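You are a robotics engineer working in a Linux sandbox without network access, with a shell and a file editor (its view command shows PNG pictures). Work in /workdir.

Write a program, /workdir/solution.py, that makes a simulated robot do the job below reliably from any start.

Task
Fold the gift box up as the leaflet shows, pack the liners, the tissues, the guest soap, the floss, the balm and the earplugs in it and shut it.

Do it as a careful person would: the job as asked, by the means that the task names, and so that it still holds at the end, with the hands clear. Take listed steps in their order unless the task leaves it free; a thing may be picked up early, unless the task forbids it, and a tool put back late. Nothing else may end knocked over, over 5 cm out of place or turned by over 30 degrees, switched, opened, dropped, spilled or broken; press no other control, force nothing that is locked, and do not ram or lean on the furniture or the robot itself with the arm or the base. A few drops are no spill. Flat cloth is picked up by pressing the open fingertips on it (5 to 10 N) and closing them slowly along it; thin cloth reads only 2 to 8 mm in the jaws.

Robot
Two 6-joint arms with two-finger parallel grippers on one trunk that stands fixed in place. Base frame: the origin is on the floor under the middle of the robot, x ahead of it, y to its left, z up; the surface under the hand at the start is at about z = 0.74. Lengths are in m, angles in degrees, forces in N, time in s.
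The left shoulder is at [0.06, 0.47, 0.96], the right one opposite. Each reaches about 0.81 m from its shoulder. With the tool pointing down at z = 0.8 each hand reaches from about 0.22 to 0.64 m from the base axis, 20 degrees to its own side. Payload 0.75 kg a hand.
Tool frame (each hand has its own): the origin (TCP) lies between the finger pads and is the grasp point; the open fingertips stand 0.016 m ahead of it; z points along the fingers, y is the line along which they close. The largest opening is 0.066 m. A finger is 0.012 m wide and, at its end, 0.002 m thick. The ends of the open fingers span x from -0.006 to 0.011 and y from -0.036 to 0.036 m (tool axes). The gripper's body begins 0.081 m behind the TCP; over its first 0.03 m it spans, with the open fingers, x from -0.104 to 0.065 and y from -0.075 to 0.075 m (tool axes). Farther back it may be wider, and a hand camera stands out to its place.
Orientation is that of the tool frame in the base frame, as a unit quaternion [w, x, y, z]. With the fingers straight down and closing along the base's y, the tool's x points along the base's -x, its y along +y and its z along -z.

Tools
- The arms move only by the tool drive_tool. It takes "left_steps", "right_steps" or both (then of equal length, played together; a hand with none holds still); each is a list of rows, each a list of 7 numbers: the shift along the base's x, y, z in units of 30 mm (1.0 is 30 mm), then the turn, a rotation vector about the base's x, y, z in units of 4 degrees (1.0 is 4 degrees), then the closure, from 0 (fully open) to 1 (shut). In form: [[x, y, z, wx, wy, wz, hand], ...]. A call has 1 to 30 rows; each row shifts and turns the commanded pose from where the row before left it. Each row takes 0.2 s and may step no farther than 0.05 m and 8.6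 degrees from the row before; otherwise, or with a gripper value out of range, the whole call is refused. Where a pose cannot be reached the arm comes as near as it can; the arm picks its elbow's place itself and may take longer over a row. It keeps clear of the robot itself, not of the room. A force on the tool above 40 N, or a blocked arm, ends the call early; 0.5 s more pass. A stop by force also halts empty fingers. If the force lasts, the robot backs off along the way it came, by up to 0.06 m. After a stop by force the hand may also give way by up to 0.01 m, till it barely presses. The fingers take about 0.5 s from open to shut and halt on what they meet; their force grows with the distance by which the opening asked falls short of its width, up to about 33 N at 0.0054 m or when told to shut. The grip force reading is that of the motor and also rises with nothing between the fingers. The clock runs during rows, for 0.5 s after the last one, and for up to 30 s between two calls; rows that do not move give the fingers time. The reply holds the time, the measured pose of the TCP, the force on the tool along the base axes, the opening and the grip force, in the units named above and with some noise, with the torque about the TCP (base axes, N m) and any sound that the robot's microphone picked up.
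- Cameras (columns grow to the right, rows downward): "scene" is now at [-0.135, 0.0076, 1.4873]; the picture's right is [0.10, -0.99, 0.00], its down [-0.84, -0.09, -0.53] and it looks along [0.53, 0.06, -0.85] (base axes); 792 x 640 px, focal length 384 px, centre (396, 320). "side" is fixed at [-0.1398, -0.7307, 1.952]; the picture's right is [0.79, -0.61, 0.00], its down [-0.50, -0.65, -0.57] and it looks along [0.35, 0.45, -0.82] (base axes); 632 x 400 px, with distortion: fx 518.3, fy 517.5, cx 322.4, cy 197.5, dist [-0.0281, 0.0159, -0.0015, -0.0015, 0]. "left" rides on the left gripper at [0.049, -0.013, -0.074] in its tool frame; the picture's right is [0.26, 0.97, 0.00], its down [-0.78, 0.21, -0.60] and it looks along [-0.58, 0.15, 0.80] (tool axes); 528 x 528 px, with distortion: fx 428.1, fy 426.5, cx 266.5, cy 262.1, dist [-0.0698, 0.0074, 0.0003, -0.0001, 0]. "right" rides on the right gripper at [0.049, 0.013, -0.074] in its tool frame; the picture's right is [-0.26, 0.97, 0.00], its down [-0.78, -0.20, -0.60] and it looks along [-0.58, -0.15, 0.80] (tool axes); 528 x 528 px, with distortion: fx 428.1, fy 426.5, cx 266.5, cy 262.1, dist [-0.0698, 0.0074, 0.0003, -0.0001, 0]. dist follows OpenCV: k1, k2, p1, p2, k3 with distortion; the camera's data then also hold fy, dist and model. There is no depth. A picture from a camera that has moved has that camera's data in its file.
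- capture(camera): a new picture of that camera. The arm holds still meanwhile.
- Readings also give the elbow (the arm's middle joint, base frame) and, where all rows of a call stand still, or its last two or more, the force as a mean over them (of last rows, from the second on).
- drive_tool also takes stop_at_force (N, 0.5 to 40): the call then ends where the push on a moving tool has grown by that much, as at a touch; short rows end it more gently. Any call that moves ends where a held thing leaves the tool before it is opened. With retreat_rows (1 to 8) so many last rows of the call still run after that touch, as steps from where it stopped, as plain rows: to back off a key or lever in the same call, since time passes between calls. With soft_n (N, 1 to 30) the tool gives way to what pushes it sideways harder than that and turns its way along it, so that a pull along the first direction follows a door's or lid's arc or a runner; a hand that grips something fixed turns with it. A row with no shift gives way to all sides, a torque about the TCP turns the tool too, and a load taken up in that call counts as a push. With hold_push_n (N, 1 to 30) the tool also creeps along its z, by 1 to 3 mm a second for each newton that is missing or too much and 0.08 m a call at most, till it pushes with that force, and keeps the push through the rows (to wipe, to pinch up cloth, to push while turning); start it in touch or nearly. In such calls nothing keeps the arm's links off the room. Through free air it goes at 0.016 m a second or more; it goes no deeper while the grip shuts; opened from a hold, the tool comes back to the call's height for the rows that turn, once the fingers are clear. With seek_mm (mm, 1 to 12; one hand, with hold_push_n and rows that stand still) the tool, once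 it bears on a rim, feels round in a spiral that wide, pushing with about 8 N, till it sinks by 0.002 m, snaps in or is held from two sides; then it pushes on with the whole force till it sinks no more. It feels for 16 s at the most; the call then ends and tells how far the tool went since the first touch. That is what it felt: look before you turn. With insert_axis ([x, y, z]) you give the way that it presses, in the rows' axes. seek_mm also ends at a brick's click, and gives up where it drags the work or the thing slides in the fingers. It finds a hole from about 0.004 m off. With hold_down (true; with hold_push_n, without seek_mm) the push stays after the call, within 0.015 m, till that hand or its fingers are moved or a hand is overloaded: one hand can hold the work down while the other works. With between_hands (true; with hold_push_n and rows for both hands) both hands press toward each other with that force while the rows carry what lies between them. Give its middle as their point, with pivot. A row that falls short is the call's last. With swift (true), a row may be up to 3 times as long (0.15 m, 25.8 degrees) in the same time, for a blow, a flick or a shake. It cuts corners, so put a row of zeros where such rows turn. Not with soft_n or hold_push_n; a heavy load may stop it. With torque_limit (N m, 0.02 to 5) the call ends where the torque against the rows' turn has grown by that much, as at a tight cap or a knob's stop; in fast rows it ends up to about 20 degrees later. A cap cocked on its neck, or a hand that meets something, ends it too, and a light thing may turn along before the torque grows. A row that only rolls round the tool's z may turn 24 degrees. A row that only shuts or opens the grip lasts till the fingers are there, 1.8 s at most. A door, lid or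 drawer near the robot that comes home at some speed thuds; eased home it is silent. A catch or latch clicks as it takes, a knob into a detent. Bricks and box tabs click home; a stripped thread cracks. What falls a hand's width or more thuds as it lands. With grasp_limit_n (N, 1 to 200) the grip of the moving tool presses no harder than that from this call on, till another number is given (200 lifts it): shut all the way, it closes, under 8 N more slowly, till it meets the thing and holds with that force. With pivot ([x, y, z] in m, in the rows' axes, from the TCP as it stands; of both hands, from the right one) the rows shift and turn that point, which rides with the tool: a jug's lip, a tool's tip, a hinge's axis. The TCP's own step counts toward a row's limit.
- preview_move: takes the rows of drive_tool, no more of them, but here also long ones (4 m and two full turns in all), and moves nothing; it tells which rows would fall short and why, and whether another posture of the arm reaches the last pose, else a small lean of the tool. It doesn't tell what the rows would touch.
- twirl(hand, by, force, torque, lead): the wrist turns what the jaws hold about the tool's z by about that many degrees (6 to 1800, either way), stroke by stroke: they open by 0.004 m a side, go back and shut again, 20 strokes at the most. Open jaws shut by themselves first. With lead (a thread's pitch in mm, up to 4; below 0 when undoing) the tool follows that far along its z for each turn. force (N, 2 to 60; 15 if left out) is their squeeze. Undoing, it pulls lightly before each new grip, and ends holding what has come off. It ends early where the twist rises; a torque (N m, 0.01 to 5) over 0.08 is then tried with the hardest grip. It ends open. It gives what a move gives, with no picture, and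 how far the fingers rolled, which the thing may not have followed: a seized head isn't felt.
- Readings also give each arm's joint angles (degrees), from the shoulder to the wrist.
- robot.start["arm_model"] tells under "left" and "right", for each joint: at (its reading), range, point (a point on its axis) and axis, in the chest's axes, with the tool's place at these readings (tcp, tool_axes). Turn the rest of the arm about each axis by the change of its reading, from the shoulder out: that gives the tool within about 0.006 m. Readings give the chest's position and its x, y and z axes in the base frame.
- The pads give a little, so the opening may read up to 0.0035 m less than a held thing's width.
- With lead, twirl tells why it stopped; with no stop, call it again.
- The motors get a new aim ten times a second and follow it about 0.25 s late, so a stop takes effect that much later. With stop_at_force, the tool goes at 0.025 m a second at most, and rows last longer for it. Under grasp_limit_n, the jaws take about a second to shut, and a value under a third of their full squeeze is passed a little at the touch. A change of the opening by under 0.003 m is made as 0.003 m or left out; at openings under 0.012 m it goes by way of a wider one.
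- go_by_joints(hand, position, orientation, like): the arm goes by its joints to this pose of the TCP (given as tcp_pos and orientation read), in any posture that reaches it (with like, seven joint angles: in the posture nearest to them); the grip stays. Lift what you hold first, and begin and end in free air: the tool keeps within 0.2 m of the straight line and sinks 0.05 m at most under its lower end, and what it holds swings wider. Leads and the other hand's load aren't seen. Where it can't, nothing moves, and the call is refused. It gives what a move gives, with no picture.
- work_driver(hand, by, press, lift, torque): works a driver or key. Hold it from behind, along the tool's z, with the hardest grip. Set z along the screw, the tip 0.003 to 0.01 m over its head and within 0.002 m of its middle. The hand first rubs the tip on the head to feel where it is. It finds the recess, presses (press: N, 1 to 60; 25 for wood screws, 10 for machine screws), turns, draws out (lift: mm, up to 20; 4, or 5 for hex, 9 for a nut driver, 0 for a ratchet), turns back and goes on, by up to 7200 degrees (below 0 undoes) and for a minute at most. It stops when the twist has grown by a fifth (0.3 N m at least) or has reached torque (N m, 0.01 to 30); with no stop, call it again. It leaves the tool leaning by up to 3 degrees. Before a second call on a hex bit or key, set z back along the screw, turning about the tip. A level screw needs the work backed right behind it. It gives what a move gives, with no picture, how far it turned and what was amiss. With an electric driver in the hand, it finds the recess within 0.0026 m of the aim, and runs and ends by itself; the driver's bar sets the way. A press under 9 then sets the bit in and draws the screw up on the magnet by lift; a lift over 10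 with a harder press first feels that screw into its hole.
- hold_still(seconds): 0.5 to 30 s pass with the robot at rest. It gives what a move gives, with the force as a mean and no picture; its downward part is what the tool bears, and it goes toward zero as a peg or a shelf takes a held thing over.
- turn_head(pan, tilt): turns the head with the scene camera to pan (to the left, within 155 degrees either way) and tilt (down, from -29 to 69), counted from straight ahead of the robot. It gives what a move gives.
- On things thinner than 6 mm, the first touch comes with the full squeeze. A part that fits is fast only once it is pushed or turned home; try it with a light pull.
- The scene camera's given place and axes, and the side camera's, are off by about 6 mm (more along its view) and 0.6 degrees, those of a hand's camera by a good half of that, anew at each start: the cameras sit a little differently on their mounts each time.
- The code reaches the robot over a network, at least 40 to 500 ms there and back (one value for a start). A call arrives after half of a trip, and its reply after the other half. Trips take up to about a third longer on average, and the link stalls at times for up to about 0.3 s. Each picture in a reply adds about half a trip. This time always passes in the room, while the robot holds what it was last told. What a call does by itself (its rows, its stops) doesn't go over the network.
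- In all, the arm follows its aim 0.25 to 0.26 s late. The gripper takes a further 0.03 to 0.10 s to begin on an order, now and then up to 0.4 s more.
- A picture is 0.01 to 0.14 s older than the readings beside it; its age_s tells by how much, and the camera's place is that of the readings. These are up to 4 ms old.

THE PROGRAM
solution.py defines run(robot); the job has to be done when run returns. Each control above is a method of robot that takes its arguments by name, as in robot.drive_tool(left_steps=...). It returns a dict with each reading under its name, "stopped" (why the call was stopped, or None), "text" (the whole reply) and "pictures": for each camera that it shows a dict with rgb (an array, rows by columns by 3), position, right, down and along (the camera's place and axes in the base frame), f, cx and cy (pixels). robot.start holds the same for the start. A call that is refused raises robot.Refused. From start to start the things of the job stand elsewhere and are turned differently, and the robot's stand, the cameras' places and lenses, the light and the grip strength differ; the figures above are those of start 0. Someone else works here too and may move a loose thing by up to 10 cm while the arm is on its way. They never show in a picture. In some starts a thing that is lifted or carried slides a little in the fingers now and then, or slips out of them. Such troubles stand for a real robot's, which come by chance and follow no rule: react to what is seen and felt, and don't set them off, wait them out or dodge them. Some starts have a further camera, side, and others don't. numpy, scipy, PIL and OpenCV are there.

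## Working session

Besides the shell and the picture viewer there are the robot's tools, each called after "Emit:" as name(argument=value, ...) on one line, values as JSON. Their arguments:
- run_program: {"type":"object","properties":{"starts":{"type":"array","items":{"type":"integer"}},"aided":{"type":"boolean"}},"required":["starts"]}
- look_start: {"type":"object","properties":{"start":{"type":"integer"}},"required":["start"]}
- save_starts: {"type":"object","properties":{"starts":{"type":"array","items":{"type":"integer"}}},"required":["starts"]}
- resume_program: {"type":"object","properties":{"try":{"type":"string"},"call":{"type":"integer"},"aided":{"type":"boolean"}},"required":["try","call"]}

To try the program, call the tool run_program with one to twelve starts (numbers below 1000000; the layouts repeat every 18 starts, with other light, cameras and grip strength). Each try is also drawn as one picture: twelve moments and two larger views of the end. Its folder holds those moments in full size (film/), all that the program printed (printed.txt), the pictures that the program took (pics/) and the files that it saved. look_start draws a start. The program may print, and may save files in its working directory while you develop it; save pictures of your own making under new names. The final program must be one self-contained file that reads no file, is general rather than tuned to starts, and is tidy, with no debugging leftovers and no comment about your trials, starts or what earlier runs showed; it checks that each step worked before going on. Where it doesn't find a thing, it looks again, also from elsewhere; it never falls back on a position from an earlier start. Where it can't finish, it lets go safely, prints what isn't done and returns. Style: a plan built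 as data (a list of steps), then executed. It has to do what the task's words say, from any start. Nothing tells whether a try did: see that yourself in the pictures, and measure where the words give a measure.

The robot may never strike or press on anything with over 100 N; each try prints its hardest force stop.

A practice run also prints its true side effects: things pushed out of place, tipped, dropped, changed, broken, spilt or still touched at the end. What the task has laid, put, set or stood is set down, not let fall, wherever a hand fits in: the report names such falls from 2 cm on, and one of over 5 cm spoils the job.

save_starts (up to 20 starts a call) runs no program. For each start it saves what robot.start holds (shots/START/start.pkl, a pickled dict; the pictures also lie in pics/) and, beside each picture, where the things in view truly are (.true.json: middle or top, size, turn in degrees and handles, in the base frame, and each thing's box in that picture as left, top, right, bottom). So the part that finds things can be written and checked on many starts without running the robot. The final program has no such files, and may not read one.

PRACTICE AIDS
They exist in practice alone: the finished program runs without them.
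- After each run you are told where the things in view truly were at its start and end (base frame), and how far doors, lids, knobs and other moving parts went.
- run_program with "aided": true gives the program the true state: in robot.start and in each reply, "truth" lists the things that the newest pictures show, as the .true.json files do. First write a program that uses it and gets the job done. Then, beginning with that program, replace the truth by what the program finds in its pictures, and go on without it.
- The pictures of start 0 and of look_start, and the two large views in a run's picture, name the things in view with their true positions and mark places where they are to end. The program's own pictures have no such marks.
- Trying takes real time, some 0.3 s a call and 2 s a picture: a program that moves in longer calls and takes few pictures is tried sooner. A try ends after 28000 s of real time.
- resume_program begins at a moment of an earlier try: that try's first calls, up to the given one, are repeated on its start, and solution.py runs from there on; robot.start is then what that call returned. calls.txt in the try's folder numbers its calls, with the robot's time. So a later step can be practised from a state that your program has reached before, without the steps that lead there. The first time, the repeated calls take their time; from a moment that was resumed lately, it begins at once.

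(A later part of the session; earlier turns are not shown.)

```bash
cd /workdir; cat src/c_box.py src/d_sight.py
```

```text
# ----------------------------------------------------------------- the box
# Box frame: origin on the table under the floor's middle, y toward the front wall, z up.
# Side +1 is the one at +x. Outlines are those of the flat blank, in mm.

CARD = 3 * MM
HALF_WIDTH, HALF_DEPTH, HEIGHT = 101.5 * MM, 76.5 * MM, 51 * MM


def mirrored(half):
    return half + [(-x, y) for x, y in half[::-1]]


def make_panels():
    """Each panel's parent, a point on its crease, the crease's axis, and its outline."""
    panels = {
        'floor': (None, (0, 0), (1, 0), mirrored([(101.5, -76.5), (101.5, 76.5)])),
        'front': ('floor', (0, 76.5), (1, 0), mirrored([(103, 76.5), (103, 126.8)])),
        'rim': ('front', (0, 126.8), (1, 0), mirrored([(99, 126.8), (99, 133.3)])),
        'inner': ('rim', (0, 133.3), (1, 0), mirrored([(99, 133.3), (96.1, 182.3), (73.5, 182.3), (72, 185.3),
                                                       (40, 185.3), (38.5, 182.3)])),
        'back': ('floor', (0, -76.5), (-1, 0), mirrored([(102.5, -127), (102.5, -76.5)])),
        'lid': ('back', (0, -127), (-1, 0), mirrored([(98, -270.5), (98, -127)])),
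        'flap': ('lid', (0, -270.5), (-1, 0), mirrored([(80.8, -312.3), (93, -270.5)])),
    }
    for s, sign in ((1, '+'), (-1, '-')):
        def half(outline):
            return [(s * x, y) for x, y in outline][::s]
        panels['side' + sign] = ('floor', (s * 101.5, 0), (0, -s), half([(101.5, -73.5), (152, -73.5), (152, 73.5), (101.5, 73.5)]))
        panels['front ear' + sign] = ('side' + sign, (0, 73.5), (1, 0),
                                      half([(105, 73.5), (150.1, 73.5), (150.1, 113.7), (140, 133.8), (105, 133.8)]))
        panels['back ear' + sign] = ('side' + sign, (0, -73.5), (-1, 0),
                                     half([(105, -131), (140, -131), (150.1, -111), (150.1, -73.5), (105, -73.5)]))
        panels['wing' + sign] = ('lid', (s * 98, 0), (0, -s), half([(98, -263), (139.5, -247.2), (139.5, -180), (131.5, -162.5),
                                                                    (122, -147), (112, -137.3), (98, -131.5)]))
    return {name: (parent, np.array([*point, 0]) * MM + UP * CARD / 2, np.array([*axis, 0.0]),
                   np.c_[np.array(outline) * MM, np.full(len(outline), CARD / 2)])
            for name, (parent, point, axis, outline) in panels.items()}


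PANELS = make_panels()
SLOTS = [np.array([(37.7, 68.3), (37.7, 72.8), (74.4, 72.8), (74.4, 68.3)])[::s] * [s * MM, MM] for s in (1, -1)]


class Box:
    """Where the box lies and how far each crease is folded."""

    def __init__(self, pose, folds=None):
        self.pose = pose
        self.folds = {name: 0.0 for name in PANELS}
        self.folds.update(folds or {})

    def changed(self, folds):
        return Box(self.pose, {**self.folds, **folds})

    def frames(self):
        """For each panel, the motion from the flat blank's coordinates to the base frame."""
        frames = {}
        for name, (parent, point, axis, _) in PANELS.items():
            frames[name] = frames[parent] @ about(point, axis, self.folds[name]) if parent else self.pose
        return frames

    def raised_points(self):
        points = np.vstack([frame(PANEL_POINTS[name]) for name, frame in self.frames().items()])
        return points[points[:, 2] > TABLE + 8 * MM]


def panel_points(outline, pitch=8 * MM):
    """Points all over a panel."""
    low, high = outline.min(0), outline.max(0)
    grid = np.stack(np.meshgrid(span(low[0], high[0], pitch), span(low[1], high[1], pitch), low[2]), -1).reshape(-1, 3)
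    contour = (outline[:, :2] / MM).astype(np.float32)
    return grid[[cv2.pointPolygonTest(contour, tuple(point[:2] / MM), True) > -1 for point in grid]]


PANEL_POINTS = {name: panel_points(panel[3]) for name, panel in PANELS.items()}


def flat_mask(resolution, margin=0.04):
    """The flat blank as a picture from above, and the box coordinates of its first pixel."""
    corner = np.array([-0.152, -0.313]) - margin
    size = np.ceil((np.array([0.304, 0.499]) + 2 * margin) / resolution).astype(int)
    mask = np.zeros(size[::-1], np.uint8)
    for _, _, _, outline in PANELS.values():
        cv2.fillPoly(mask, [np.round((outline[:, :2] - corner) / resolution * 16).astype(np.int32)], 1, shift=4)
    return mask, corner


def flat_edges():
    """Points along the flat blank's cut edges, with their outward normals."""
    mask, corner = flat_mask(0.5 * MM)
    points, normals = [], []
    for outline in [panel[3][:, :2] for panel in PANELS.values()] + SLOTS:
        for a, b in zip(outline, np.roll(outline, -1, 0)):
            length = np.linalg.norm(b - a)
            normal = unit([b[1] - a[1], a[0] - b[0]])
            for along in np.arange(3 * MM, length - 2.9 * MM, 5 * MM):
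                point = a + unit(b - a) * along
                column, row = np.round((point + 5 * MM * normal - corner) / (0.5 * MM)).astype(int)
                if not mask[row, column] or any(outline is slot for slot in SLOTS):
                    points.append([*point, CARD])
                    normals.append([*normal, 0])
    return np.array(points), np.array(normals)


FLAT_EDGES = flat_edges()



class Crease:
    """A place on a panel's crease, and the arcs that the panel sweeps about it."""

    def __init__(self, box, name, along=0.0):
        parent, point, axis, _ = PANELS[name]
        frame = box.frames()[parent]
        self.origin = frame(point + np.abs(axis) * along)
        self.axis, self.inward = frame.R @ axis, frame.R[:, 2]
        self.out = np.cross(self.inward, self.axis)

    def radial(self, angle):
        return turn(self.axis, angle) @ self.out

    def tangent(self, angle):
        return turn(self.axis, angle) @ self.inward

    def outside(self, angle, radius):
        """A point on the panel's outer face."""
        return self.origin + radius * self.radial(angle) - CARD / 2 * self.tangent(angle)

# ------------------------------------------------------------------- sight

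class Picture:
    """A camera's picture with its lens and its pose."""

    def __init__(self, data):
        self.rgb = np.asarray(data['rgb'])[..., :3].astype(np.float32)
        self.height, self.width = self.rgb.shape[:2]
        self.focal = np.array([data['f'], data.get('fy', data['f'])], float)
        self.centre = np.array([data['cx'], data['cy']], float)
        self.dist = np.array(data.get('dist', np.zeros(5)), float)
        axes = np.transpose([data['right'], data['down'], data['along']])
        self.given = self.pose = Pose(data['position'], Rotation.from_matrix(axes).as_matrix())
        self.arm = self.joints = None
        soft = gaussian_filter(self.rgb, (0.6, 0.6, 0))
        self.bright = soft.max(2)
        self.red = 300 * (soft[..., 0] - soft[..., 1]) / (soft.sum(2) + 60)

    def project(self, points, pose=None):
        pose = pose or self.pose
        q = (np.asarray(points) - pose.p) @ pose.R
        depth = np.maximum(q[..., 2], 1e-3)
        x, y = np.clip(q[..., 0] / depth, -1.6, 1.6), np.clip(q[..., 1] / depth, -1.6, 1.6)
        k1, k2, p1, p2, k3 = self.dist
        r2 = x * x + y * y
        scale = 1 + r2 * (k1 + r2 * (k2 + r2 * k3))
        bent = np.stack([x * scale + 2 * p1 * x * y + p2 * (r2 + 2 * x * x),
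                         y * scale + p1 * (r2 + 2 * y * y) + 2 * p2 * x * y], -1)
        return bent * self.focal + self.centre

    def on_plane(self, pixels, height):
        """Where the pixels' rays meet a level plane."""
        matrix = np.array([[self.focal[0], 0, self.centre[0]], [0, self.focal[1], self.centre[1]], [0, 0, 1]])
        flat = cv2.undistortPoints(np.asarray(pixels, float).reshape(-1, 1, 2), matrix, self.dist).reshape(-1, 2)
        rays = np.c_[flat, np.ones(len(flat))] @ self.pose.R.T
        return self.pose.p + rays * ((height - self.pose.p[2]) / np.minimum(rays[:, 2:], -1e-3))

    def shows(self, pixels, margin=3):
        return np.all((pixels > margin) & (pixels < [self.width - 1 - margin, self.height - 1 - margin]), -1)

    def card_masks(self):
        """Pixels of the card's colour, and dark ones (the robot), behind which anything may be."""
        level = np.percentile(self.bright, 85)
        dark = cv2.morphologyEx((self.bright < 0.42 * level).astype(np.uint8), cv2.MORPH_OPEN, np.ones((5, 5)))
        red, green, blue = np.moveaxis(gaussian_filter(self.rgb, (1, 1, 0)), 2, 0)
        card = (self.red > 9) & (blue - green > -0.55 * (red - green)) & (dark == 0)
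        return card, dark > 0


def sample(image, pixels, order=1):
    return map_coordinates(image, [pixels[..., 1], pixels[..., 0]], order=order, mode='nearest')


def find_steps(image, pixels, normals, reach, blind=None):
    """The steepest fall of an image along each normal: where it is and how steep."""
    offsets = np.arange(-reach - 1, reach + 1.01, 0.25)
    probes = pixels[:, None] + normals[:, None] * offsets[None, :, None]
    values = sample(image, probes)
    fall = values[:, :-4] - values[:, 4:]
    if blind is not None:
        fall = fall * (sample(blind, probes[:, 2:-2], 0) == 0)
    best, peak = fall.argmax(1), fall.max(1)
    near = np.abs(np.arange(fall.shape[1]) - best[:, None]) < 8
    weight = np.clip(fall - 0.6 * peak[:, None], 0, None) * near
    shift = weight @ offsets[2:-2] / (weight.sum(1) + 1e-9)
    return pixels + normals * shift[:, None], peak


def search_blank(picture):
    """The flat blank's pose by trying its outline at every turn and place on the table, and the match."""
    cell = 4 * MM
    xs, ys = np.arange(-0.15, 1.0, cell), np.arange(-0.95, 0.7, cell)
    grid = np.stack([*np.meshgrid(xs, ys), np.full((len(ys), len(xs)), TABLE)], -1)
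    pixels = picture.project(grid)
    card, dark = picture.card_masks()
    evidence = sample(np.where(card, 1.0, np.where(dark, 0.0, -1.0)), pixels) * picture.shows(pixels)
    mask, corner = flat_mask(cell, 0.025)
    shape = mask - 0.5 * (cv2.dilate(mask, np.ones((11, 11), np.uint8)) - mask)
    half, best = 92, (-np.inf, None)
    for yaw in np.arange(-180, 180, 3.0):
        R = rot_z(yaw)[:2, :2]
        template = cv2.warpAffine(shape.astype(np.float32), np.c_[R, R @ corner / cell + half], (2 * half + 1,) * 2)
        scores = cv2.matchTemplate(evidence.astype(np.float32), template, cv2.TM_CCORR)
        _, score, _, (column, row) = cv2.minMaxLoc(scores)
        if score > best[0]:
            best = (score, on_table(xs[column + half], ys[row + half], yaw))
    return best[1], best[0] / mask.sum()


def match_flat(picture, blank, reaches):
    """Fits the camera's pose to the flat blank's edges. Gives the matches and their typical miss in pixels."""
    points, normals = FLAT_EDGES
    start = blank.inverse() @ picture.pose
    blind = cv2.dilate(picture.card_masks()[1].astype(np.uint8), np.ones((7, 7), np.uint8))
    change = np.zeros(6)

    def camera(v):
        return Pose(start.p + v[3:] * MM, from_vector(v[:3]) @ start.R)

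    for reach in reaches:
        pixels = picture.project(points, camera(change))
        across = unit(picture.project(points + 1e-4 * normals, camera(change)) - pixels)
        found, peak = find_steps(picture.red, pixels, across, reach, blind)
        good = picture.shows(pixels, 5) & (peak > 3.5)
        if good.sum() < 25:
            return None, np.inf
        matches = points[good], found[good], across[good]

        def misses(v):
            return np.r_[edge_misses(picture, camera(v), matches), v[:3] * reach * 0.04, v[3:] * reach * 0.012]

        change = least_squares(misses, change, loss='cauchy', f_scale=max(0.3, reach / 5), max_nfev=15).x
    return matches, np.median(np.abs(edge_misses(picture, camera(change), matches)))


def edge_misses(picture, camera, matches):
    points, found, across = matches
    return np.sum((picture.project(points, camera) - found) * across, 1)


def finger_edges():
    """Points on the open fingers' outline as a hand's camera sees it, with the outline's direction."""
    points, directions = [], []
    for s in (1, -1):
        far, near = np.array([-2.16, s * 33.14, 16.6]), np.array([7.36, s * 33.1, 16.4])
        outer = np.array([7.36, s * 36.96, 16.4])
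        far_edge, outer_edge = np.array([-0.371, s * 0.105, -1]), np.array([0.201, s * 0.433, -1])
        points += [far + far_edge * t for t in np.linspace(3, 30, 10)]
        points += [far + (near - far) * t for t in np.linspace(0.15, 0.85, 8)]
        points += [outer + outer_edge * t for t in np.linspace(3, 14, 8)]
        directions += [s * far_edge] * 10 + [s * (far - near)] * 8 + [-s * outer_edge] * 8
    return np.array(points) * MM, unit(directions) * MM


def match_fingers(arm, pictures):
    """Finds the open fingers, the only thing that is dark in all of a hand's pictures."""
    picture, brightest = pictures[0], np.max([p.bright for p in pictures], 0)
    points, directions = finger_edges()
    darkness = -np.minimum(brightest, 0.6 * np.percentile(brightest, 70))
    errors = arm.errors.copy()

    def outline(errors):
        pixels = picture.project(points, arm.mount(errors))
        along = unit(picture.project(points + 0.1 * directions, arm.mount(errors)) - pixels)
        return pixels, np.c_[-along[:, 1], along[:, 0]]

    shifts = np.stack(np.meshgrid(*[np.arange(-12, 12.1, 1.0)] * 3), -1).reshape(-1, 3)
    errors[9:12] = 0
    across = outline(errors)[1]
    tried = picture.project(points[None] - shifts[:, None] * MM, arm.mount(errors))
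    errors[9:12] = shifts[np.argmax((sample(darkness, tried - 4 * across) - sample(darkness, tried + 4 * across)).sum(1))]
    for reach in (7, 4, 3):
        pixels, across = outline(errors)
        found, peak = find_steps(darkness, pixels, across, reach)
        good = picture.shows(pixels) & (peak > 10)
        matches = points[good], found[good], across[good]

        def misses(shift):
            return np.r_[edge_misses(picture, arm.mount(np.r_[errors[:9], shift]), matches), 0.05 * shift]

        errors[9:12] = least_squares(misses, errors[9:12], loss='cauchy', f_scale=max(0.5, reach / 4)).x
    return matches


ERROR_SPREAD = np.array([1.2, 0.7, 0.8, 3.5, 2.0, 2.5, 0.25, 0.25, 0.25, 4.0, 4.0, 4.0, 3.0, 3.0, 2.0, 0.3, 0.3])


def calibrate(arms, views, blank, fingers):
    """Fits the arms' errors and the blank's pose to all matched hand pictures. Gives the pose and the misses."""
    first = np.array([blank.p[0] / MM, blank.p[1] / MM, yaw_of(blank)])
    bent = [picture.joints + FLEX * picture.arm.loads(picture.joints) for picture, _ in views]

    def view_misses(x):
        back = on_table(x[0] * MM, x[1] * MM, x[2]).inverse()
        errors = dict(zip(arms, x[3:].reshape(len(arms), -1)))
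        ends = {arm: (back @ arm.base(errors[arm]), arm.mount(errors[arm])) for arm in arms}
        for (picture, matches), q in zip(views, bent):
            base, mount = ends[picture.arm]
            yield edge_misses(picture, base @ picture.arm.forward(q + errors[picture.arm][:6]) @ mount, matches)

    def misses(x):
        parts = [miss * min(1.0, np.sqrt(40 / len(miss))) for miss in view_misses(x)] + [(x[:3] - first) / [30, 30, 6]]
        for arm, errors in zip(arms, x[3:].reshape(len(arms), -1)):
            parts.append(errors / ERROR_SPREAD)
            if arm in fingers:
                picture, matches = fingers[arm]
                parts.append(0.7 * edge_misses(picture, arm.mount(errors), matches))
        return np.concatenate(parts)

    x = least_squares(misses, np.r_[first, np.concatenate([arm.errors for arm in arms])], loss='soft_l1', max_nfev=20).x
    for arm, errors in zip(arms, x[3:].reshape(len(arms), -1)):
        arm.errors = errors
    return on_table(x[0] * MM, x[1] * MM, x[2]), [np.median(np.abs(miss)) for miss in view_misses(x)]
```

```bash
cd /workdir; cat src/e_hands.py; sed -n 1,200p src/f_job.py
```

```text
# ------------------------------------------------------------ hand postures

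TIP_WIDTH, TIP_THICKNESS = 9.6 * MM, 2 * MM


def hand_axes(closing, lean=(0, 0, 0)):
    """Tool axes: closing along a level direction, the wrist leaning by a level vector of so many degrees."""
    closing = unit(closing)
    upright = np.array([np.cross(closing, -UP), closing, -UP]).T
    return from_vector(np.cross(UP, lean)) @ upright


def fingertip_at(point, R, finger=0, gap=0.0, push=(0, 0, 0), flank=0):
    """The aim that has a finger's end over a point, its lowest corner level with it.

    finger is +1 or -1 along the tool's y, flank likewise along its x; 0 means the middle."""
    middle = R @ [FINGERTIP[0] + flank * TIP_WIDTH / 2, finger * gap / 2, FINGERTIP[2]]
    drop = (abs(R[2, 0]) + flank * R[2, 0]) * TIP_WIDTH / 2 + max(0.0, -R[2, 1] * finger if finger else abs(R[2, 1])) * TIP_THICKNESS
    return Aim(Pose(np.asarray(point) - middle + UP * drop, R), gap, push)


def reaching_axes(arm, point, least=0.0, swing=0.0, flip=1, closing=None):
    """Tool axes that lean toward the arm's shoulder, or so many degrees beside it, just enough to reach a point."""
    inward = rot_z(swing) @ unit((arm.shoulder - point) * [1, 1, 0])
    for lean in np.arange(least, 50.0, 1.5):
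        R = hand_axes(flip * (np.cross(inward, UP) if closing is None else closing), inward * lean)
        pose = fingertip_at(point, R).pose
        if arm.slack(pose) > 0.02 and arm.joints_for(pose)[1] < JOINT_RANGE[1, 1] - 3:
            break
    return R


# The gripper's rail, depth camera, hand camera and wrist, as ranges along the tool's axes.
GRIPPER = np.array([[[-25, 25], [-75, 75], [-111, -81]], [[-104, 0], [-25, 25], [-140, -81]],
                    [[0, 65], [-30, 30], [-110, -62]], [[-35, 35], [-45, 45], [-230, -111]]]) * MM
GRIPPER_POINTS = np.vstack([np.stack(np.meshgrid(*[span(*extent, 0.015) for extent in part]), -1).reshape(-1, 3) for part in GRIPPER])
DECK_FRONT, DECK_TOP = 0.18, 0.833


def hand_points(aim):
    """Points all over a gripper and its fingers."""
    fingers = [[x, s * (aim.gap / 2 + y), FINGERTIP[2] - h] for h in np.arange(0, 0.098, 0.008) for s in (1, -1)
               for x in (max(-0.002 - 0.371 * h, -0.018), min(0.0074 + 0.2 * h, 0.018)) for y in (0, TIP_THICKNESS + 0.43 * h)]
    return aim.pose(np.vstack([GRIPPER_POINTS, fingers]))


def deck_clearance(points):
    return np.hypot(np.maximum(points[:, 0] - DECK_FRONT, 0), np.maximum(points[:, 2] - DECK_TOP, 0)).min()


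def aim_of(leg):
    return leg[0] if isinstance(leg, tuple) else leg


def holding_aim(arm, spots, other_way, card):
    """Of the ways to press with both fingertips on one of the spots, each given with the widest gap
    that it allows, one that keeps clear of the other hand and the raised card."""
    other = cKDTree(np.vstack([hand_points(aim_of(leg)) for leg in other_way]))
    card = cKDTree(card) if len(card) else other
    best = (-np.inf, None)
    for rank, (spot, gap) in enumerate(spots):
        for swing, flip, least in itertools.product((0, -15, 15, -30, 30, -50, 50), (1, -1), (12, 24, 36)):
            aim = fingertip_at(spot, reaching_axes(arm, spot, least, swing, flip), gap=gap)
            if not arm.follows([aim, aim.shifted(UP * 0.09)]):
                continue
            points = hand_points(aim)
            room = min(other.query(points, distance_upper_bound=0.04)[0].min() / 0.035,
                       card.query(np.vstack([points, points + UP * 0.03]), distance_upper_bound=0.02)[0].min() / 0.013,
                       deck_clearance(points) / 0.015, (points[:len(GRIPPER_POINTS), 2].min() - TABLE) / 0.025, 1.0)
            score = room - 0.03 * rank - 0.0005 * abs(swing) - 0.02 * (flip < 0) - 0.001 * least
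            if score > best[0]:
                best = (score, aim)
    if best[0] < 0:
        raise Trouble('the box cannot be held where it lies')
    return best[1]


# ------------------------------------------------------------------ folding

SIDE_WIDTH, INNER_WIDTH = 50.5 * MM, 49 * MM
SIGN = {1: '+', -1: '-'}
CLEAR = TABLE + 0.11        # a TCP this high passes over the walls


def through(at, keys, counts):
    """The aims along straight stretches between rows of key values, so many to each stretch."""
    return [at(*(a + k / count * (b - a))) for a, b, count in zip(keys, keys[1:], counts) for k in range(1, count + 1)]


class Job:
    """The hands' work on the box."""

    def __init__(self, body, box):
        self.body, self.box, self.left, self.right = body, box, body.left, body.right

    def move(self, ways, **options):
        self.body.move(ways, **options)

    def other(self, arm):
        return self.left if arm is self.right else self.right

    @staticmethod
    def pressing(arm, aim, force, height=CLEAR):
        """The way down to an aim at which the fingers press."""
        return arm.way_to(aim, height) + [(aim.shifted(UP * 0.01), 0.02), (aim, 0.004), aim.shifted(-UP * MM).pushing(-UP * force)]

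    @staticmethod
    def lifting(arm, height=CLEAR):
        aim = arm.aim.pushing((0, 0, 0))
        return [(aim.shifted(UP * 0.01), 0.005), aim.shifted(UP * max(0.011, height - aim.pose.p[2]))]

    def stand_off(self, *arms, height=CLEAR):
        """Lifts hands off and takes them to their own sides."""
        self.move({arm: self.lifting(arm, height) for arm in arms})
        self.move({arm: arm.way_to(Aim(Pose((0.33, -0.12 + arm.side * 0.36, height + 0.04), DOWN), 0.04), height) for arm in arms})

    def hold(self, arm, spots, way, boxes=(), force=18):
        """Presses the box down at one of the spots, out of the way that the other hand will go."""
        card = np.vstack([box.raised_points() for box in (self.box, *boxes)])
        aim = holding_aim(arm, [(self.box.pose([x * MM, y * MM, CARD]), gap * MM) for x, y, gap in spots], way, card)
        self.move({arm: self.pressing(arm, aim, force)})

    def against(self, worker, way, share=0.7, **options):
        """Moves one hand while the other, which holds the box, pushes against it."""
        holder = self.other(worker)
        rest = holder.aim.pushing(holder.aim.push * UP)
        counter = [rest.pushing(rest.push - share * aim_of(leg).push * [1, 1, 0]) for leg in way]
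        self.move({worker: way, holder: counter}, **options)

    def drag(self, goal, spots):
        """Slides the box over the table under the hands."""
        axes = {arm: reaching_axes(arm, max(goal(spot), self.box.pose(spot), key=lambda p: np.linalg.norm(p - arm.shoulder)), 12)
                for arm, spot in spots.items()}
        self.move({arm: self.pressing(arm, fingertip_at(self.box.pose(spot), axes[arm]), 8) for arm, spot in spots.items()})
        ways = {arm: [] for arm in spots}
        for share in (0.1, 0.4, 0.7, 1.0):
            for arm, spot in spots.items():
                drag = 3 * unit(goal(spot) - self.box.pose(spot))
                ways[arm].append(fingertip_at(self.box.pose.toward(goal, share)(spot) - UP * MM, axes[arm], push=drag - 8 * UP))
        self.move(ways, step=0.01)
        self.box = Box(goal, self.box.folds)
        self.stand_off(*spots)

    def slide(self, arm, goal):
        """Slides the box under the hand that holds it."""
        motion = goal @ self.box.pose.inverse()
        push = arm.aim.push * UP * 0.6
        self.move({arm: [arm.aim.pushing(push), Aim(motion @ arm.aim.pose, arm.aim.gap, push + 3 * unit(goal.p - self.box.pose.p))]}, step=0.01)
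        self.move({arm: [arm.aim.pushing(push / 0.6)]})
        self.box = Box(goal, self.box.folds)

    def ear_way(self, end, s, peak=135):
        """Takes an ear's far end between the fingers, low down, and turns it well past square."""
        arm, name = self.right, end + ' ear' + SIGN[s]
        crease, first = Crease(self.box, name, s * 0.111), self.box.folds[name]
        sense = np.sign(crease.axis @ UP)

        def at(angle, limits, back=0.0, force=0.0):
            skew = np.clip(angle - np.interp(angle, [60, 140], [0, 22]), *limits) - angle
            R = hand_axes(-sense * crease.tangent(angle + skew) * [1, 1, 0])
            point = crease.outside(angle, 0.046) - (back + abs(np.sin(np.radians(skew))) * TIP_WIDTH / 2) * crease.tangent(angle)
            return fingertip_at(point, R, sense, 0.013 + 2 * back + 0.0002 * max(skew, 0), force * crease.tangent(angle))

        choices = [limits for cut in range(0, 55, 3) for limits in ((cut - 3, 180), (-10, 125 - cut))]
        limits = next((limits for limits in choices if arm.follows([at(first, limits, 9 * MM)] + [at(angle, limits) for angle in span(first, peak, 10)])), None)
        if limits is None:
            raise Trouble('an ear is out of reach')
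        start, last = at(first, limits, 9 * MM), at(65, limits, 9 * MM)
        return ([start.shifted(crease.axis * sense * 0.045), (start, 0.012)]
                + [at(angle, limits, force=np.interp(angle, [0, 140], [0.5, 2])) for angle in span(first, peak, 8)] + [at(peak, limits, force=2)]
                + [at(angle, limits) for angle in span(peak, 85, 14)] + [last, last.shifted(UP * 0.055)])

    def squeeze_way(self, end, s, first=50):
        """Sweeps a folded ear on with one finger and squeezes it flat against its side, so that it springs back to square."""
        outboard = s * self.box.pose.R[:, 0]
        R = hand_axes(self.box.pose.R[:, 0] * (1 if end == 'front' else -1))

        def at(angle, back=0.0, force=0.0):
            box = self.box.changed({'side' + SIGN[s]: np.interp(angle, [70, 150], [84, 95])})
            crease = Crease(box, end + ' ear' + SIGN[s], s * 0.131)
            ahead = crease.tangent(angle)
            pad = crease.outside(angle, 0.039) - ahead * (back + np.abs(ahead @ R) @ [9 * MM, 4 * MM, 0]) + outboard * 4 * MM
            gap = (crease.origin - pad) @ outboard + np.interp(angle, [105, 135], [22, 3]) * MM
            return fingertip_at(pad, R, -np.sign(R[:, 1] @ outboard), max(gap, 0.013), force * ahead * abs(ahead @ R[:, 0]))

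        start, last = at(first, 5 * MM), at(85, 5 * MM)
        return ([start.shifted(UP * 0.035), (start, 0.012)] + [at(angle, force=3) for angle in span(first, 165, 9)]
                + [at(175).opened(0)] * 5 + [at(angle) for angle in span(160, 95, 13)] + [last, last.shifted(UP * 0.05)])

    def work(self, arm, way, height=CLEAR, **options):
        self.move({arm: arm.way_to(aim_of(way[0]), height)})
        self.against(arm, way, **options)

    def across(self, crease):
        """The box's axis that runs across a crease, and which finger is the outer one when they close along it."""
        closing = self.box.pose.R @ np.round(np.abs(self.box.pose.R.T @ crease.out))
        return closing, np.sign(closing @ crease.out)

    def pry_ways(self, name, width, along, peak, push, lift, roll=0.2):
        """The ways to press a finger's pad against a flat panel's edge, and to flick the panel up by it."""
        crease = Crease(self.box, name, along)
        closing, finger = self.across(crease)

        def at(angle, beyond=0.0, radial=0.0, down=0.0):
            force = -radial * crease.radial(angle) + min(angle / 25, 1) * lift * crease.tangent(angle) - down * UP
            return fingertip_at(crease.outside(angle, width + beyond), hand_axes(closing, crease.out * (3 - roll * angle)), finger, 0.055, force)

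        touch = [at(0, 6 * MM).shifted(UP * 0.03), (at(0, 6 * MM).shifted(UP * 0.01), 0.02), (at(0, 6 * MM, down=4), 0.004),
                 (at(0, 0, 3, 4), 0.003), at(0, 0, push, 4)]
        flick = ([at(0, 0, push, 4)] * 2 + [at(angle, 0, push) for angle in span(0, peak, np.degrees(7 * MM / width))]
                 + [at(peak, 0, push), at(peak * 0.83, 0, push), at(peak * 0.67, 0, push / 2), at(peak * 0.55, 0, 1), at(peak * 0.42, 10 * MM)])
        return touch, flick + [flick[-1].shifted(UP * 0.04)]

    def pry(self, arm, name, touch, flick):
        out = Crease(self.box, name).out
        self.work(arm, touch)
        miss = out * (out @ (arm.pose.p - arm.aim.pose.p))
        self.against(arm, [aim.shifted(miss) for aim in flick])

    def side_way(self, s, peak=147):
        """Takes a side by its raised edge and bends it over as far as it goes, so that it springs back to upright."""
        name = 'side' + SIGN[s]
        crease, first = Crease(self.box, name, -0.01), self.box.folds[name]

        def at(angle, share=1.0):
            R = hand_axes(self.box.pose.R[:, 0], crease.out * np.interp(angle, [40, 90], [2, 12]))
            if angle < 80:
                point = crease.outside(angle, SIDE_WIDTH) - 11 * MM * UP
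                point[2] = max(point[2], TABLE + MM)
            else:
                point = crease.outside(angle, SIDE_WIDTH - 10 * MM)
            force = np.interp(angle, [0, 90], [2, 4.5]) * crease.tangent(angle) - np.interp(angle, [30, 70], [4, 0]) * crease.radial(angle)
            return fingertip_at(point, R, s, np.interp(angle, [70, 125], [0.055, 0.02]), force * share)

        start, last = at(first, 0).shifted(crease.out * 0.012), at(70, 0)
        return ([start.shifted(UP * 0.04), (start, 0.01), (at(first), 0.004)] + [at(angle) for angle in span(first, peak, 7)]
                + [at(peak, share=4)] * 12 + [at(peak)] + [at(angle, 0) for angle in span(peak, 70, 9)] + [last.shifted(UP * 0.05)])

    def side_grip(self, arm, s, along=0.0, lean=0.0):
        """The aim, with open fingers, at which they would close on an upright side."""
        upright = self.box.changed({'side' + SIGN[s]: 90})
        R = hand_axes(self.box.pose.R[:, 0] * -arm.side, self.box.pose.R[:, 1] * arm.side * lean)
        return fingertip_at(upright.frames()['side' + SIGN[s]]([s * 0.126, along, CARD / 2]), R, gap=0.04)

    def straighten_way(self, arm, s):
        """Pinches a side, which leaves it as upright as its crease will stay."""
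        grip = self.side_grip(arm, s)
        return [grip.shifted(UP * 0.05), (grip, 0.015)] + [grip.opened(0)] * 6 + [grip] * 3 + [grip.shifted(UP * 0.05)]

    def front_state(self, front, rolled):
        inner = np.interp(rolled, [0, 60, 130, 180], [0, 58, 115, 90])
        return self.box.changed({'front': front, 'rim': rolled - inner, 'inner': inner})

    def tilt_ways(self, arm, name, s, along, peak=64, lean=45):
        """Takes a side by its top and tips the floor up about the crease of a wall that the other hand keeps flat.
        The first way ends where the crease is slack again, the second lays the box down."""
        crease = Crease(self.box, name)
        R = hand_axes(self.box.pose.R[:, 0] * -arm.side, -crease.out * lean)
        upright = self.box.changed({'side' + SIGN[s]: 88})
        grip = fingertip_at(upright.frames()['side' + SIGN[s]]([s * 0.126, along, CARD / 2]), R, gap=0.04)

        def at(angle, force=0.0):
            return Aim(about(crease.origin, crease.axis, -angle) @ grip.pose, 0.0, force * (turn(crease.axis, -angle) @ UP))

        rest = 0.5 * peak
        return ([grip.shifted(UP * 0.05), (grip, 0.015)] + [at(0)] * 4 + [at(angle, min(angle / 10, 2)) for angle in span(0, peak, 5)]
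                + [at(peak, 2)] * 6 + [at(angle) for angle in span(peak, rest, 6)],
                [at(angle) for angle in span(rest, 0, 5)] + [grip] * 3 + [grip.shifted(UP * 0.07)])

    def curl_way(self):
        """With one fingertip on the front wall and the other finger under the inner wall's edge, rolls the wall top
        far over, so that it stays curled."""
        front, rim = self.box.folds['front'], self.box.folds['rim'] + self.box.folds['inner']
        forward = self.box.pose.R[:, 1]
```

```bash
cd /workdir; sed -n 200,400p src/f_job.py
```

```text
        def at(front, rim, slope, wider, raised, force):
            frames = self.box.changed({'front': front, 'rim': rim, 'inner': 0}).frames()
            point = frames['front']([-0.01, 0.117, CARD + raised * MM])
            R = hand_axes(forward, forward * (90 - slope))
            gap = (frames['inner']([0, 0.1823, 0]) - point) @ R[:, 1] + wider * MM
            return fingertip_at(point, R, -1, min(gap, OPENING), -UP * force)

        slope = max(63, front + rim + 25)
        keys = np.array([[front, rim, slope, 12, 6, 0], [front, rim, slope, 0, 0, 3], [front - 8, 85, 134, 0, 0, 7], [15, 131, 146, 0, 0, 5]])
        start, last = at(*keys[0]), at(front - 8, 72, 105, 22, 5, 0)
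        return ([start.shifted(-start.pose.R[:, 2] * 0.07), (start, 0.015)] + through(at, keys, (2, 12, 7)) + [at(*keys[-1])] * 8
                + [at(front - 8, 85, 125, 4, 0, 2), last, last.shifted(UP * 0.07)])

    def lock_way(self):
        """Leans the curled inner wall over with one finger, stands the front wall up with the other, presses the
        inner wall down over the ears, and squeezes the two walls together."""
        first = [self.box.folds[name] for name in ('front', 'rim', 'inner')]
        forward, across = self.box.pose.R[:, 1], self.box.pose.R[:, 0]

        def at(front, rim, inner, radius, wider, inward, down):
            state = self.box.changed({'front': front, 'rim': rim, 'inner': inner})
            crease = Crease(state, 'inner')
            point = crease.outside(inner, radius * MM)
            lean = np.interp(front + rim + inner, [147, 185, 230, 270], [50, 17, 6, 0])
            R = hand_axes(forward, forward * lean - across * np.interp(lean, [0, 25], [20, 8]))
            wall = Crease(state, 'front')
            normal = -wall.tangent(front)
            gap = np.clip((wall.outside(front, 0) - point) @ normal / (R[:, 1] @ normal) + wider * MM, 0, OPENING)
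            return fingertip_at(point, R, -1, gap, -inward * forward - down * UP)

        keys = np.array([[*first, 38, 22, 0, 0], [48, 94, 2, 40, 8, 1, 1], [58, 86, 2, 41, 0, 3, 0], [84, 64, 0, 42, -1, 4, 0],
                         [89, 80, 12, 42, 0, 0, 5], [90, 82, 38, 43, 1, 0, 6], [90, 85, 60, 44, 2, 0, 7]])
        start = at(*keys[0]).shifted(forward * 0.012)
        return [start.shifted(UP * 0.03), (start, 0.015)] + through(at, keys, (6, 2, 5, 5, 4, 4))

    def pinch_way(self):
        """Reaches down to the floor astride the front wall and the inner wall, and squeezes them together."""
        R = hand_axes(self.box.pose.R[:, 1], -self.box.pose.R[:, 0] * 20)

        def at(gap, down):
            return fingertip_at(self.box.pose([0, 0.079 - gap / 2, CARD + MM]), R, gap=gap, push=-UP * down)

        return [at(0.036, 7)] * 3 + [at(gap, 3) for gap in (0.028, 0.02, 0.012)] + [at(0.011, 2).opened(0)] * 3

    def wing_way(self, s, slope=35, peak=152, cone=35, dwell=20):
        """Takes a wing's front corner between the fingers and rolls it over toward the lid."""
        name = 'wing' + SIGN[s]
        first, lid = self.box.folds[name], self.box.folds['lid']

        def at(angle, slope=slope, gap=0.0):
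            frame = self.box.changed({'back': slope - lid, name: angle}).frames()[name]
            along = frame.R @ rot_z(s * np.interp(angle, [50, 135], [0, cone])) @ [0, 1, 0]
            closing = -s * frame.R[:, 2]
            R = np.array([np.cross(closing, along), closing, along]).T
            return Aim(Pose(frame([s * 0.129, -0.239, CARD / 2]) - R @ [FINGERTIP[0], 0, 0.009], R), gap)

        start, last = at(first, self.box.folds['back'] + lid, 0.05), at(88, gap=0.03)
        return ([start.shifted(-start.pose.R[:, 2] * 0.05), (start, 0.015)] + [start.opened(0)] * 4,
                [at(angle) for angle in span(first, peak, 6)], [at(peak)] * dwell,
                [at(angle) for angle in span(peak, 88, 6)] + [last] * 3 + [last.shifted(-last.pose.R[:, 2] * 0.06)])

    def lid_aim(self, box, slope, x=0.0, reach=0.2358, overlap=0.024, lean=None, gap=0.06):
        """The aim that has the edge of the straight lid lying on the rear finger's pad."""
        forward = box.pose.R[:, 1]
        R = hand_axes(forward * [1, 1, 0], -unit(forward * [1, 1, 0]) * (np.clip(80 - slope, 0, 55) if lean is None else lean))
        edge = Crease(box, 'back', x).outside(slope, reach)
        return Aim(Pose(edge + overlap * R[:, 2] - R @ [FINGERTIP[0], -gap / 2, FINGERTIP[2]], R), gap)

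    @staticmethod
    def flap_aim(box, gap=0.0, pull=0.0, flip=1, depth=22):
        """The aim that has the flap's edge straight between the fingers."""
        frame = box.frames()['flap']
        R = np.array([np.cross(flip * frame.R[:, 2], frame.R[:, 1]), flip * frame.R[:, 2], frame.R[:, 1]]).T
        return Aim(Pose(frame([0, -0.3123 + depth * MM, CARD / 2]) - R @ (FINGERTIP * [1, 0, 1]), R), gap, -pull * R[:, 2])

    def flap_way(self, slope=25, peak=115):
        """Takes the flap between the fingers and swings it up."""
        first, lid = self.box.folds['flap'], self.box.folds['lid']

        def at(angle, gap=0.0):
            return self.flap_aim(self.box.changed({'back': slope - lid, 'flap': angle}), gap, depth=18)

        start, last = self.flap_aim(self.box, 0.05, depth=18), at(0.5 * peak, 0.04)
        return ([start.shifted(-start.pose.R[:, 2] * 0.05), (start, 0.015)] + [start.opened(0)] * 4,
                [at(angle) for angle in span(first, peak, 6)] + [at(peak)] * 3,
                [at(angle) for angle in span(peak, 0.5 * peak, 6)] + [last] * 3 + [last.shifted(-last.pose.R[:, 2] * 0.05)])

    def corner_aim(self, slope, flap, wider=0.0, skew=None, push=(0, 0, 0), on_lid=31, on_flap=27):
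        """The aim that has one fingertip on the lid and the other on the flap, astride the crease between them."""
        back = min(slope, 90)
        frames = self.box.changed({'back': back, 'lid': slope - back, 'flap': flap}).frames()
        rear, front = frames['lid']([0, -0.2705 + on_lid * MM, 0]), frames['flap']([0, -0.2705 - on_flap * MM, 0])
        across = self.box.pose.R[:, 0]
        closing = unit(front - rear) if skew is None else turn(across, -skew) @ -frames['lid'].R[:, 1]
        R = np.array([across, closing, np.cross(across, closing)]).T @ np.diag([-1, 1, -1])
        R = turn(closing, -np.interp(slope, [60, 150], [0, 22])) @ R
        gap = np.clip(np.linalg.norm(front - rear) + wider * MM, 0, OPENING)
        return Aim(Pose(rear - R @ [FINGERTIP[0], -gap / 2, FINGERTIP[2]], R), gap, push)

    def shut_ways(self):
        first, flap = self.box.folds['back'] + self.box.folds['lid'], self.box.folds['flap']
        at, forward = self.corner_aim, self.box.pose.R[:, 1]
        start = at(first - 3, flap, 40, 100 - first)
        lift = [start.shifted(-start.pose.R[:, 2] * 0.05), (start, 0.015)] + [at(slope, flap, 40, np.interp(slope, [first, 78], [100 - first, flap / 2 - 1])) for slope in span(first, 78, 4)]
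        fold = [at(78, flap, 8), at(78, flap, 0)] + [at(np.interp(angle, [flap, 130], [78, 88]), angle, -2) for angle in span(flap, 130, 8)]
        rise = [at(slope, 130, -2, push=forward * 2) for slope in span(88, 100, 4)]
        lower = [at(slope, 130, -2, push=forward) for slope in span(100, 170, 4)]
        free = [at(171, 125, -2, push=-UP * 3), at(171, 112, 0, push=-UP * 3), at(172, 98, 2, 35, -UP * 3), at(174, 96, 10, 12, -UP * 3), at(177, 93, 10, -3, -UP * 3), at(180, 90, 10, -10, push=-UP * 3), at(180, 90, 10, -10, push=-UP * 8)]
        return lift, fold, rise, lower, free

    def front_grip(self):
        pose = self.box.pose
        return fingertip_at(pose([0, 0.072, 0.028]), hand_axes(pose.R[:, 1], -pose.R[:, 0] * 20), gap=0.032)

    def raise_ways(self, tip=20):
        """One hand tips the box forward by a side; the other takes the flap and swings the back wall up by it."""
        grip = self.side_grip(self.left, -1, -0.02, 30)

        def tipped(angle):
            return about(self.box.pose([0, HALF_DEPTH, 0]), self.box.pose.R[:, 0], -angle)

        def held(angle, back=0.0, pull=0.0, press=0.0):
            return Aim(tipped(angle) @ grip.pose, 0.0, -UP * press - at(angle, back, pull).push)

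        def at(angle, back, pull=0.0, press=0.0):
            return self.flap_aim(Box(tipped(angle) @ self.box.pose, {**self.box.folds, 'back': back}), pull=pull)

        start = at(tip - 2, -3).opened(OPENING)
        keys, counts = np.array([[tip - 2, -3, 0, 0], [tip - 2, -3, 6, 0], [0, 28, 6, 5], [0, 42, 1, 8], [0, 97, 0, 8], [0, 97, 0, 8], [0, 60, 0, 8]]), (2, 8, 3, 9, 2, 6)
        return ([(grip, 0.015)] + [held(0)] * 4 + [held(angle) for angle in span(0, tip, 3)],
                [start.shifted(-start.pose.R[:, 2] * 0.05), (start, 0.015)] + [start.opened(0)] * 4,
                through(held, keys, counts), through(at, keys, counts))

    # ---- steps

    def bring(self, x, y, spots=((0, -20, 60),)):
        self.hold(self.right, spots, [self.left.aim])
        self.slide(self.right, on_table(x, y, 0))
        self.stand_off(self.right, height=TABLE + 0.14)
        self.see()

    def fold_ear(self, end, s):
        spots = [(0, 55, 60), (-s * 30, 102, 60)] if end == 'back' else [(-s * 55, 158, 60), (-s * 72, 165, 35)]
        fold, squeeze = self.ear_way(end, s), self.squeeze_way(end, s)
        self.hold(self.left, spots, fold + squeeze)
        self.work(self.right, fold)
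        self.work(self.right, squeeze, TABLE + 0.08, grasp_limit_n=15)
        self.see()
        self.stand_off(self.left, self.right)

    def raise_front(self):
        up, down = self.tilt_ways(self.right, 'front', 1, -0.01)
        crease = Crease(self.box, 'front')
        boxes = [Box(about(crease.origin, crease.axis, -angle) @ self.box.pose, {**self.box.folds, 'front': angle}) for angle in (25, 50, 64)]
        self.hold(self.left, [(0, 106, 24)], up, boxes)
        self.work(self.right, up, grasp_limit_n=200)
        self.stand_off(self.left)
        self.move({self.right: down})
        self.see()

    def curl_top(self):
        way = self.curl_way()
        self.move({self.right: self.right.way_to(aim_of(way[0]), CLEAR)})
        self.move({self.right: way})
        self.see()
        self.stand_off(self.right, height=TABLE + 0.14)

    def lock_front(self):
        left, right, pose = self.left, self.right, self.box.pose
        self.move({right: self.pressing(right, fingertip_at(pose([0, -0.045, CARD]), hand_axes(pose.R[:, 0], -pose.R[:, 1] * 28), gap=0.04), 18)})
        way = self.lock_way()
        self.move({left: left.way_to(aim_of(way[0]), CLEAR)})
        self.against(left, way[:8])
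        self.against(left, way[8:] + self.pinch_way())
        self.seat_tabs()
        self.stand_off(left, right)
        self.see()

    def seat_tabs(self):
        """Eases the pinch on the double wall while pushing it down, then presses on its top, till the tabs click."""
        left, pose, before = self.left, self.box.pose, self.body.clicks
        pinch = left.aim.pushing((0, 0, 0))
        self.move({left: [pinch] * 4}, grasp_limit_n=10)
        self.move({left: [pinch] * 3 + [pinch.shifted(UP * 0.007)] * 3 + [pinch.shifted(UP * 0.003).pushing(-UP * 7)] * 6 + [pinch] * 2}, grasp_limit_n=4)
        self.note('seated')
        self.move({left: [pinch.opened(0.016)] * 4 + [pinch.opened(0.03), pinch.opened(0.03).shifted(UP * 0.07)]}, grasp_limit_n=200)
        if self.body.clicks == before:
            top = fingertip_at(pose([0, 0.072, 0.054]), hand_axes(pose.R[:, 0], pose.R[:, 1] * 20), gap=0.02)
            self.move({left: self.pressing(left, top, 10, TABLE + 0.08) + [top.pushing(-UP * 10)] * 2})
        return self.body.clicks > before
```

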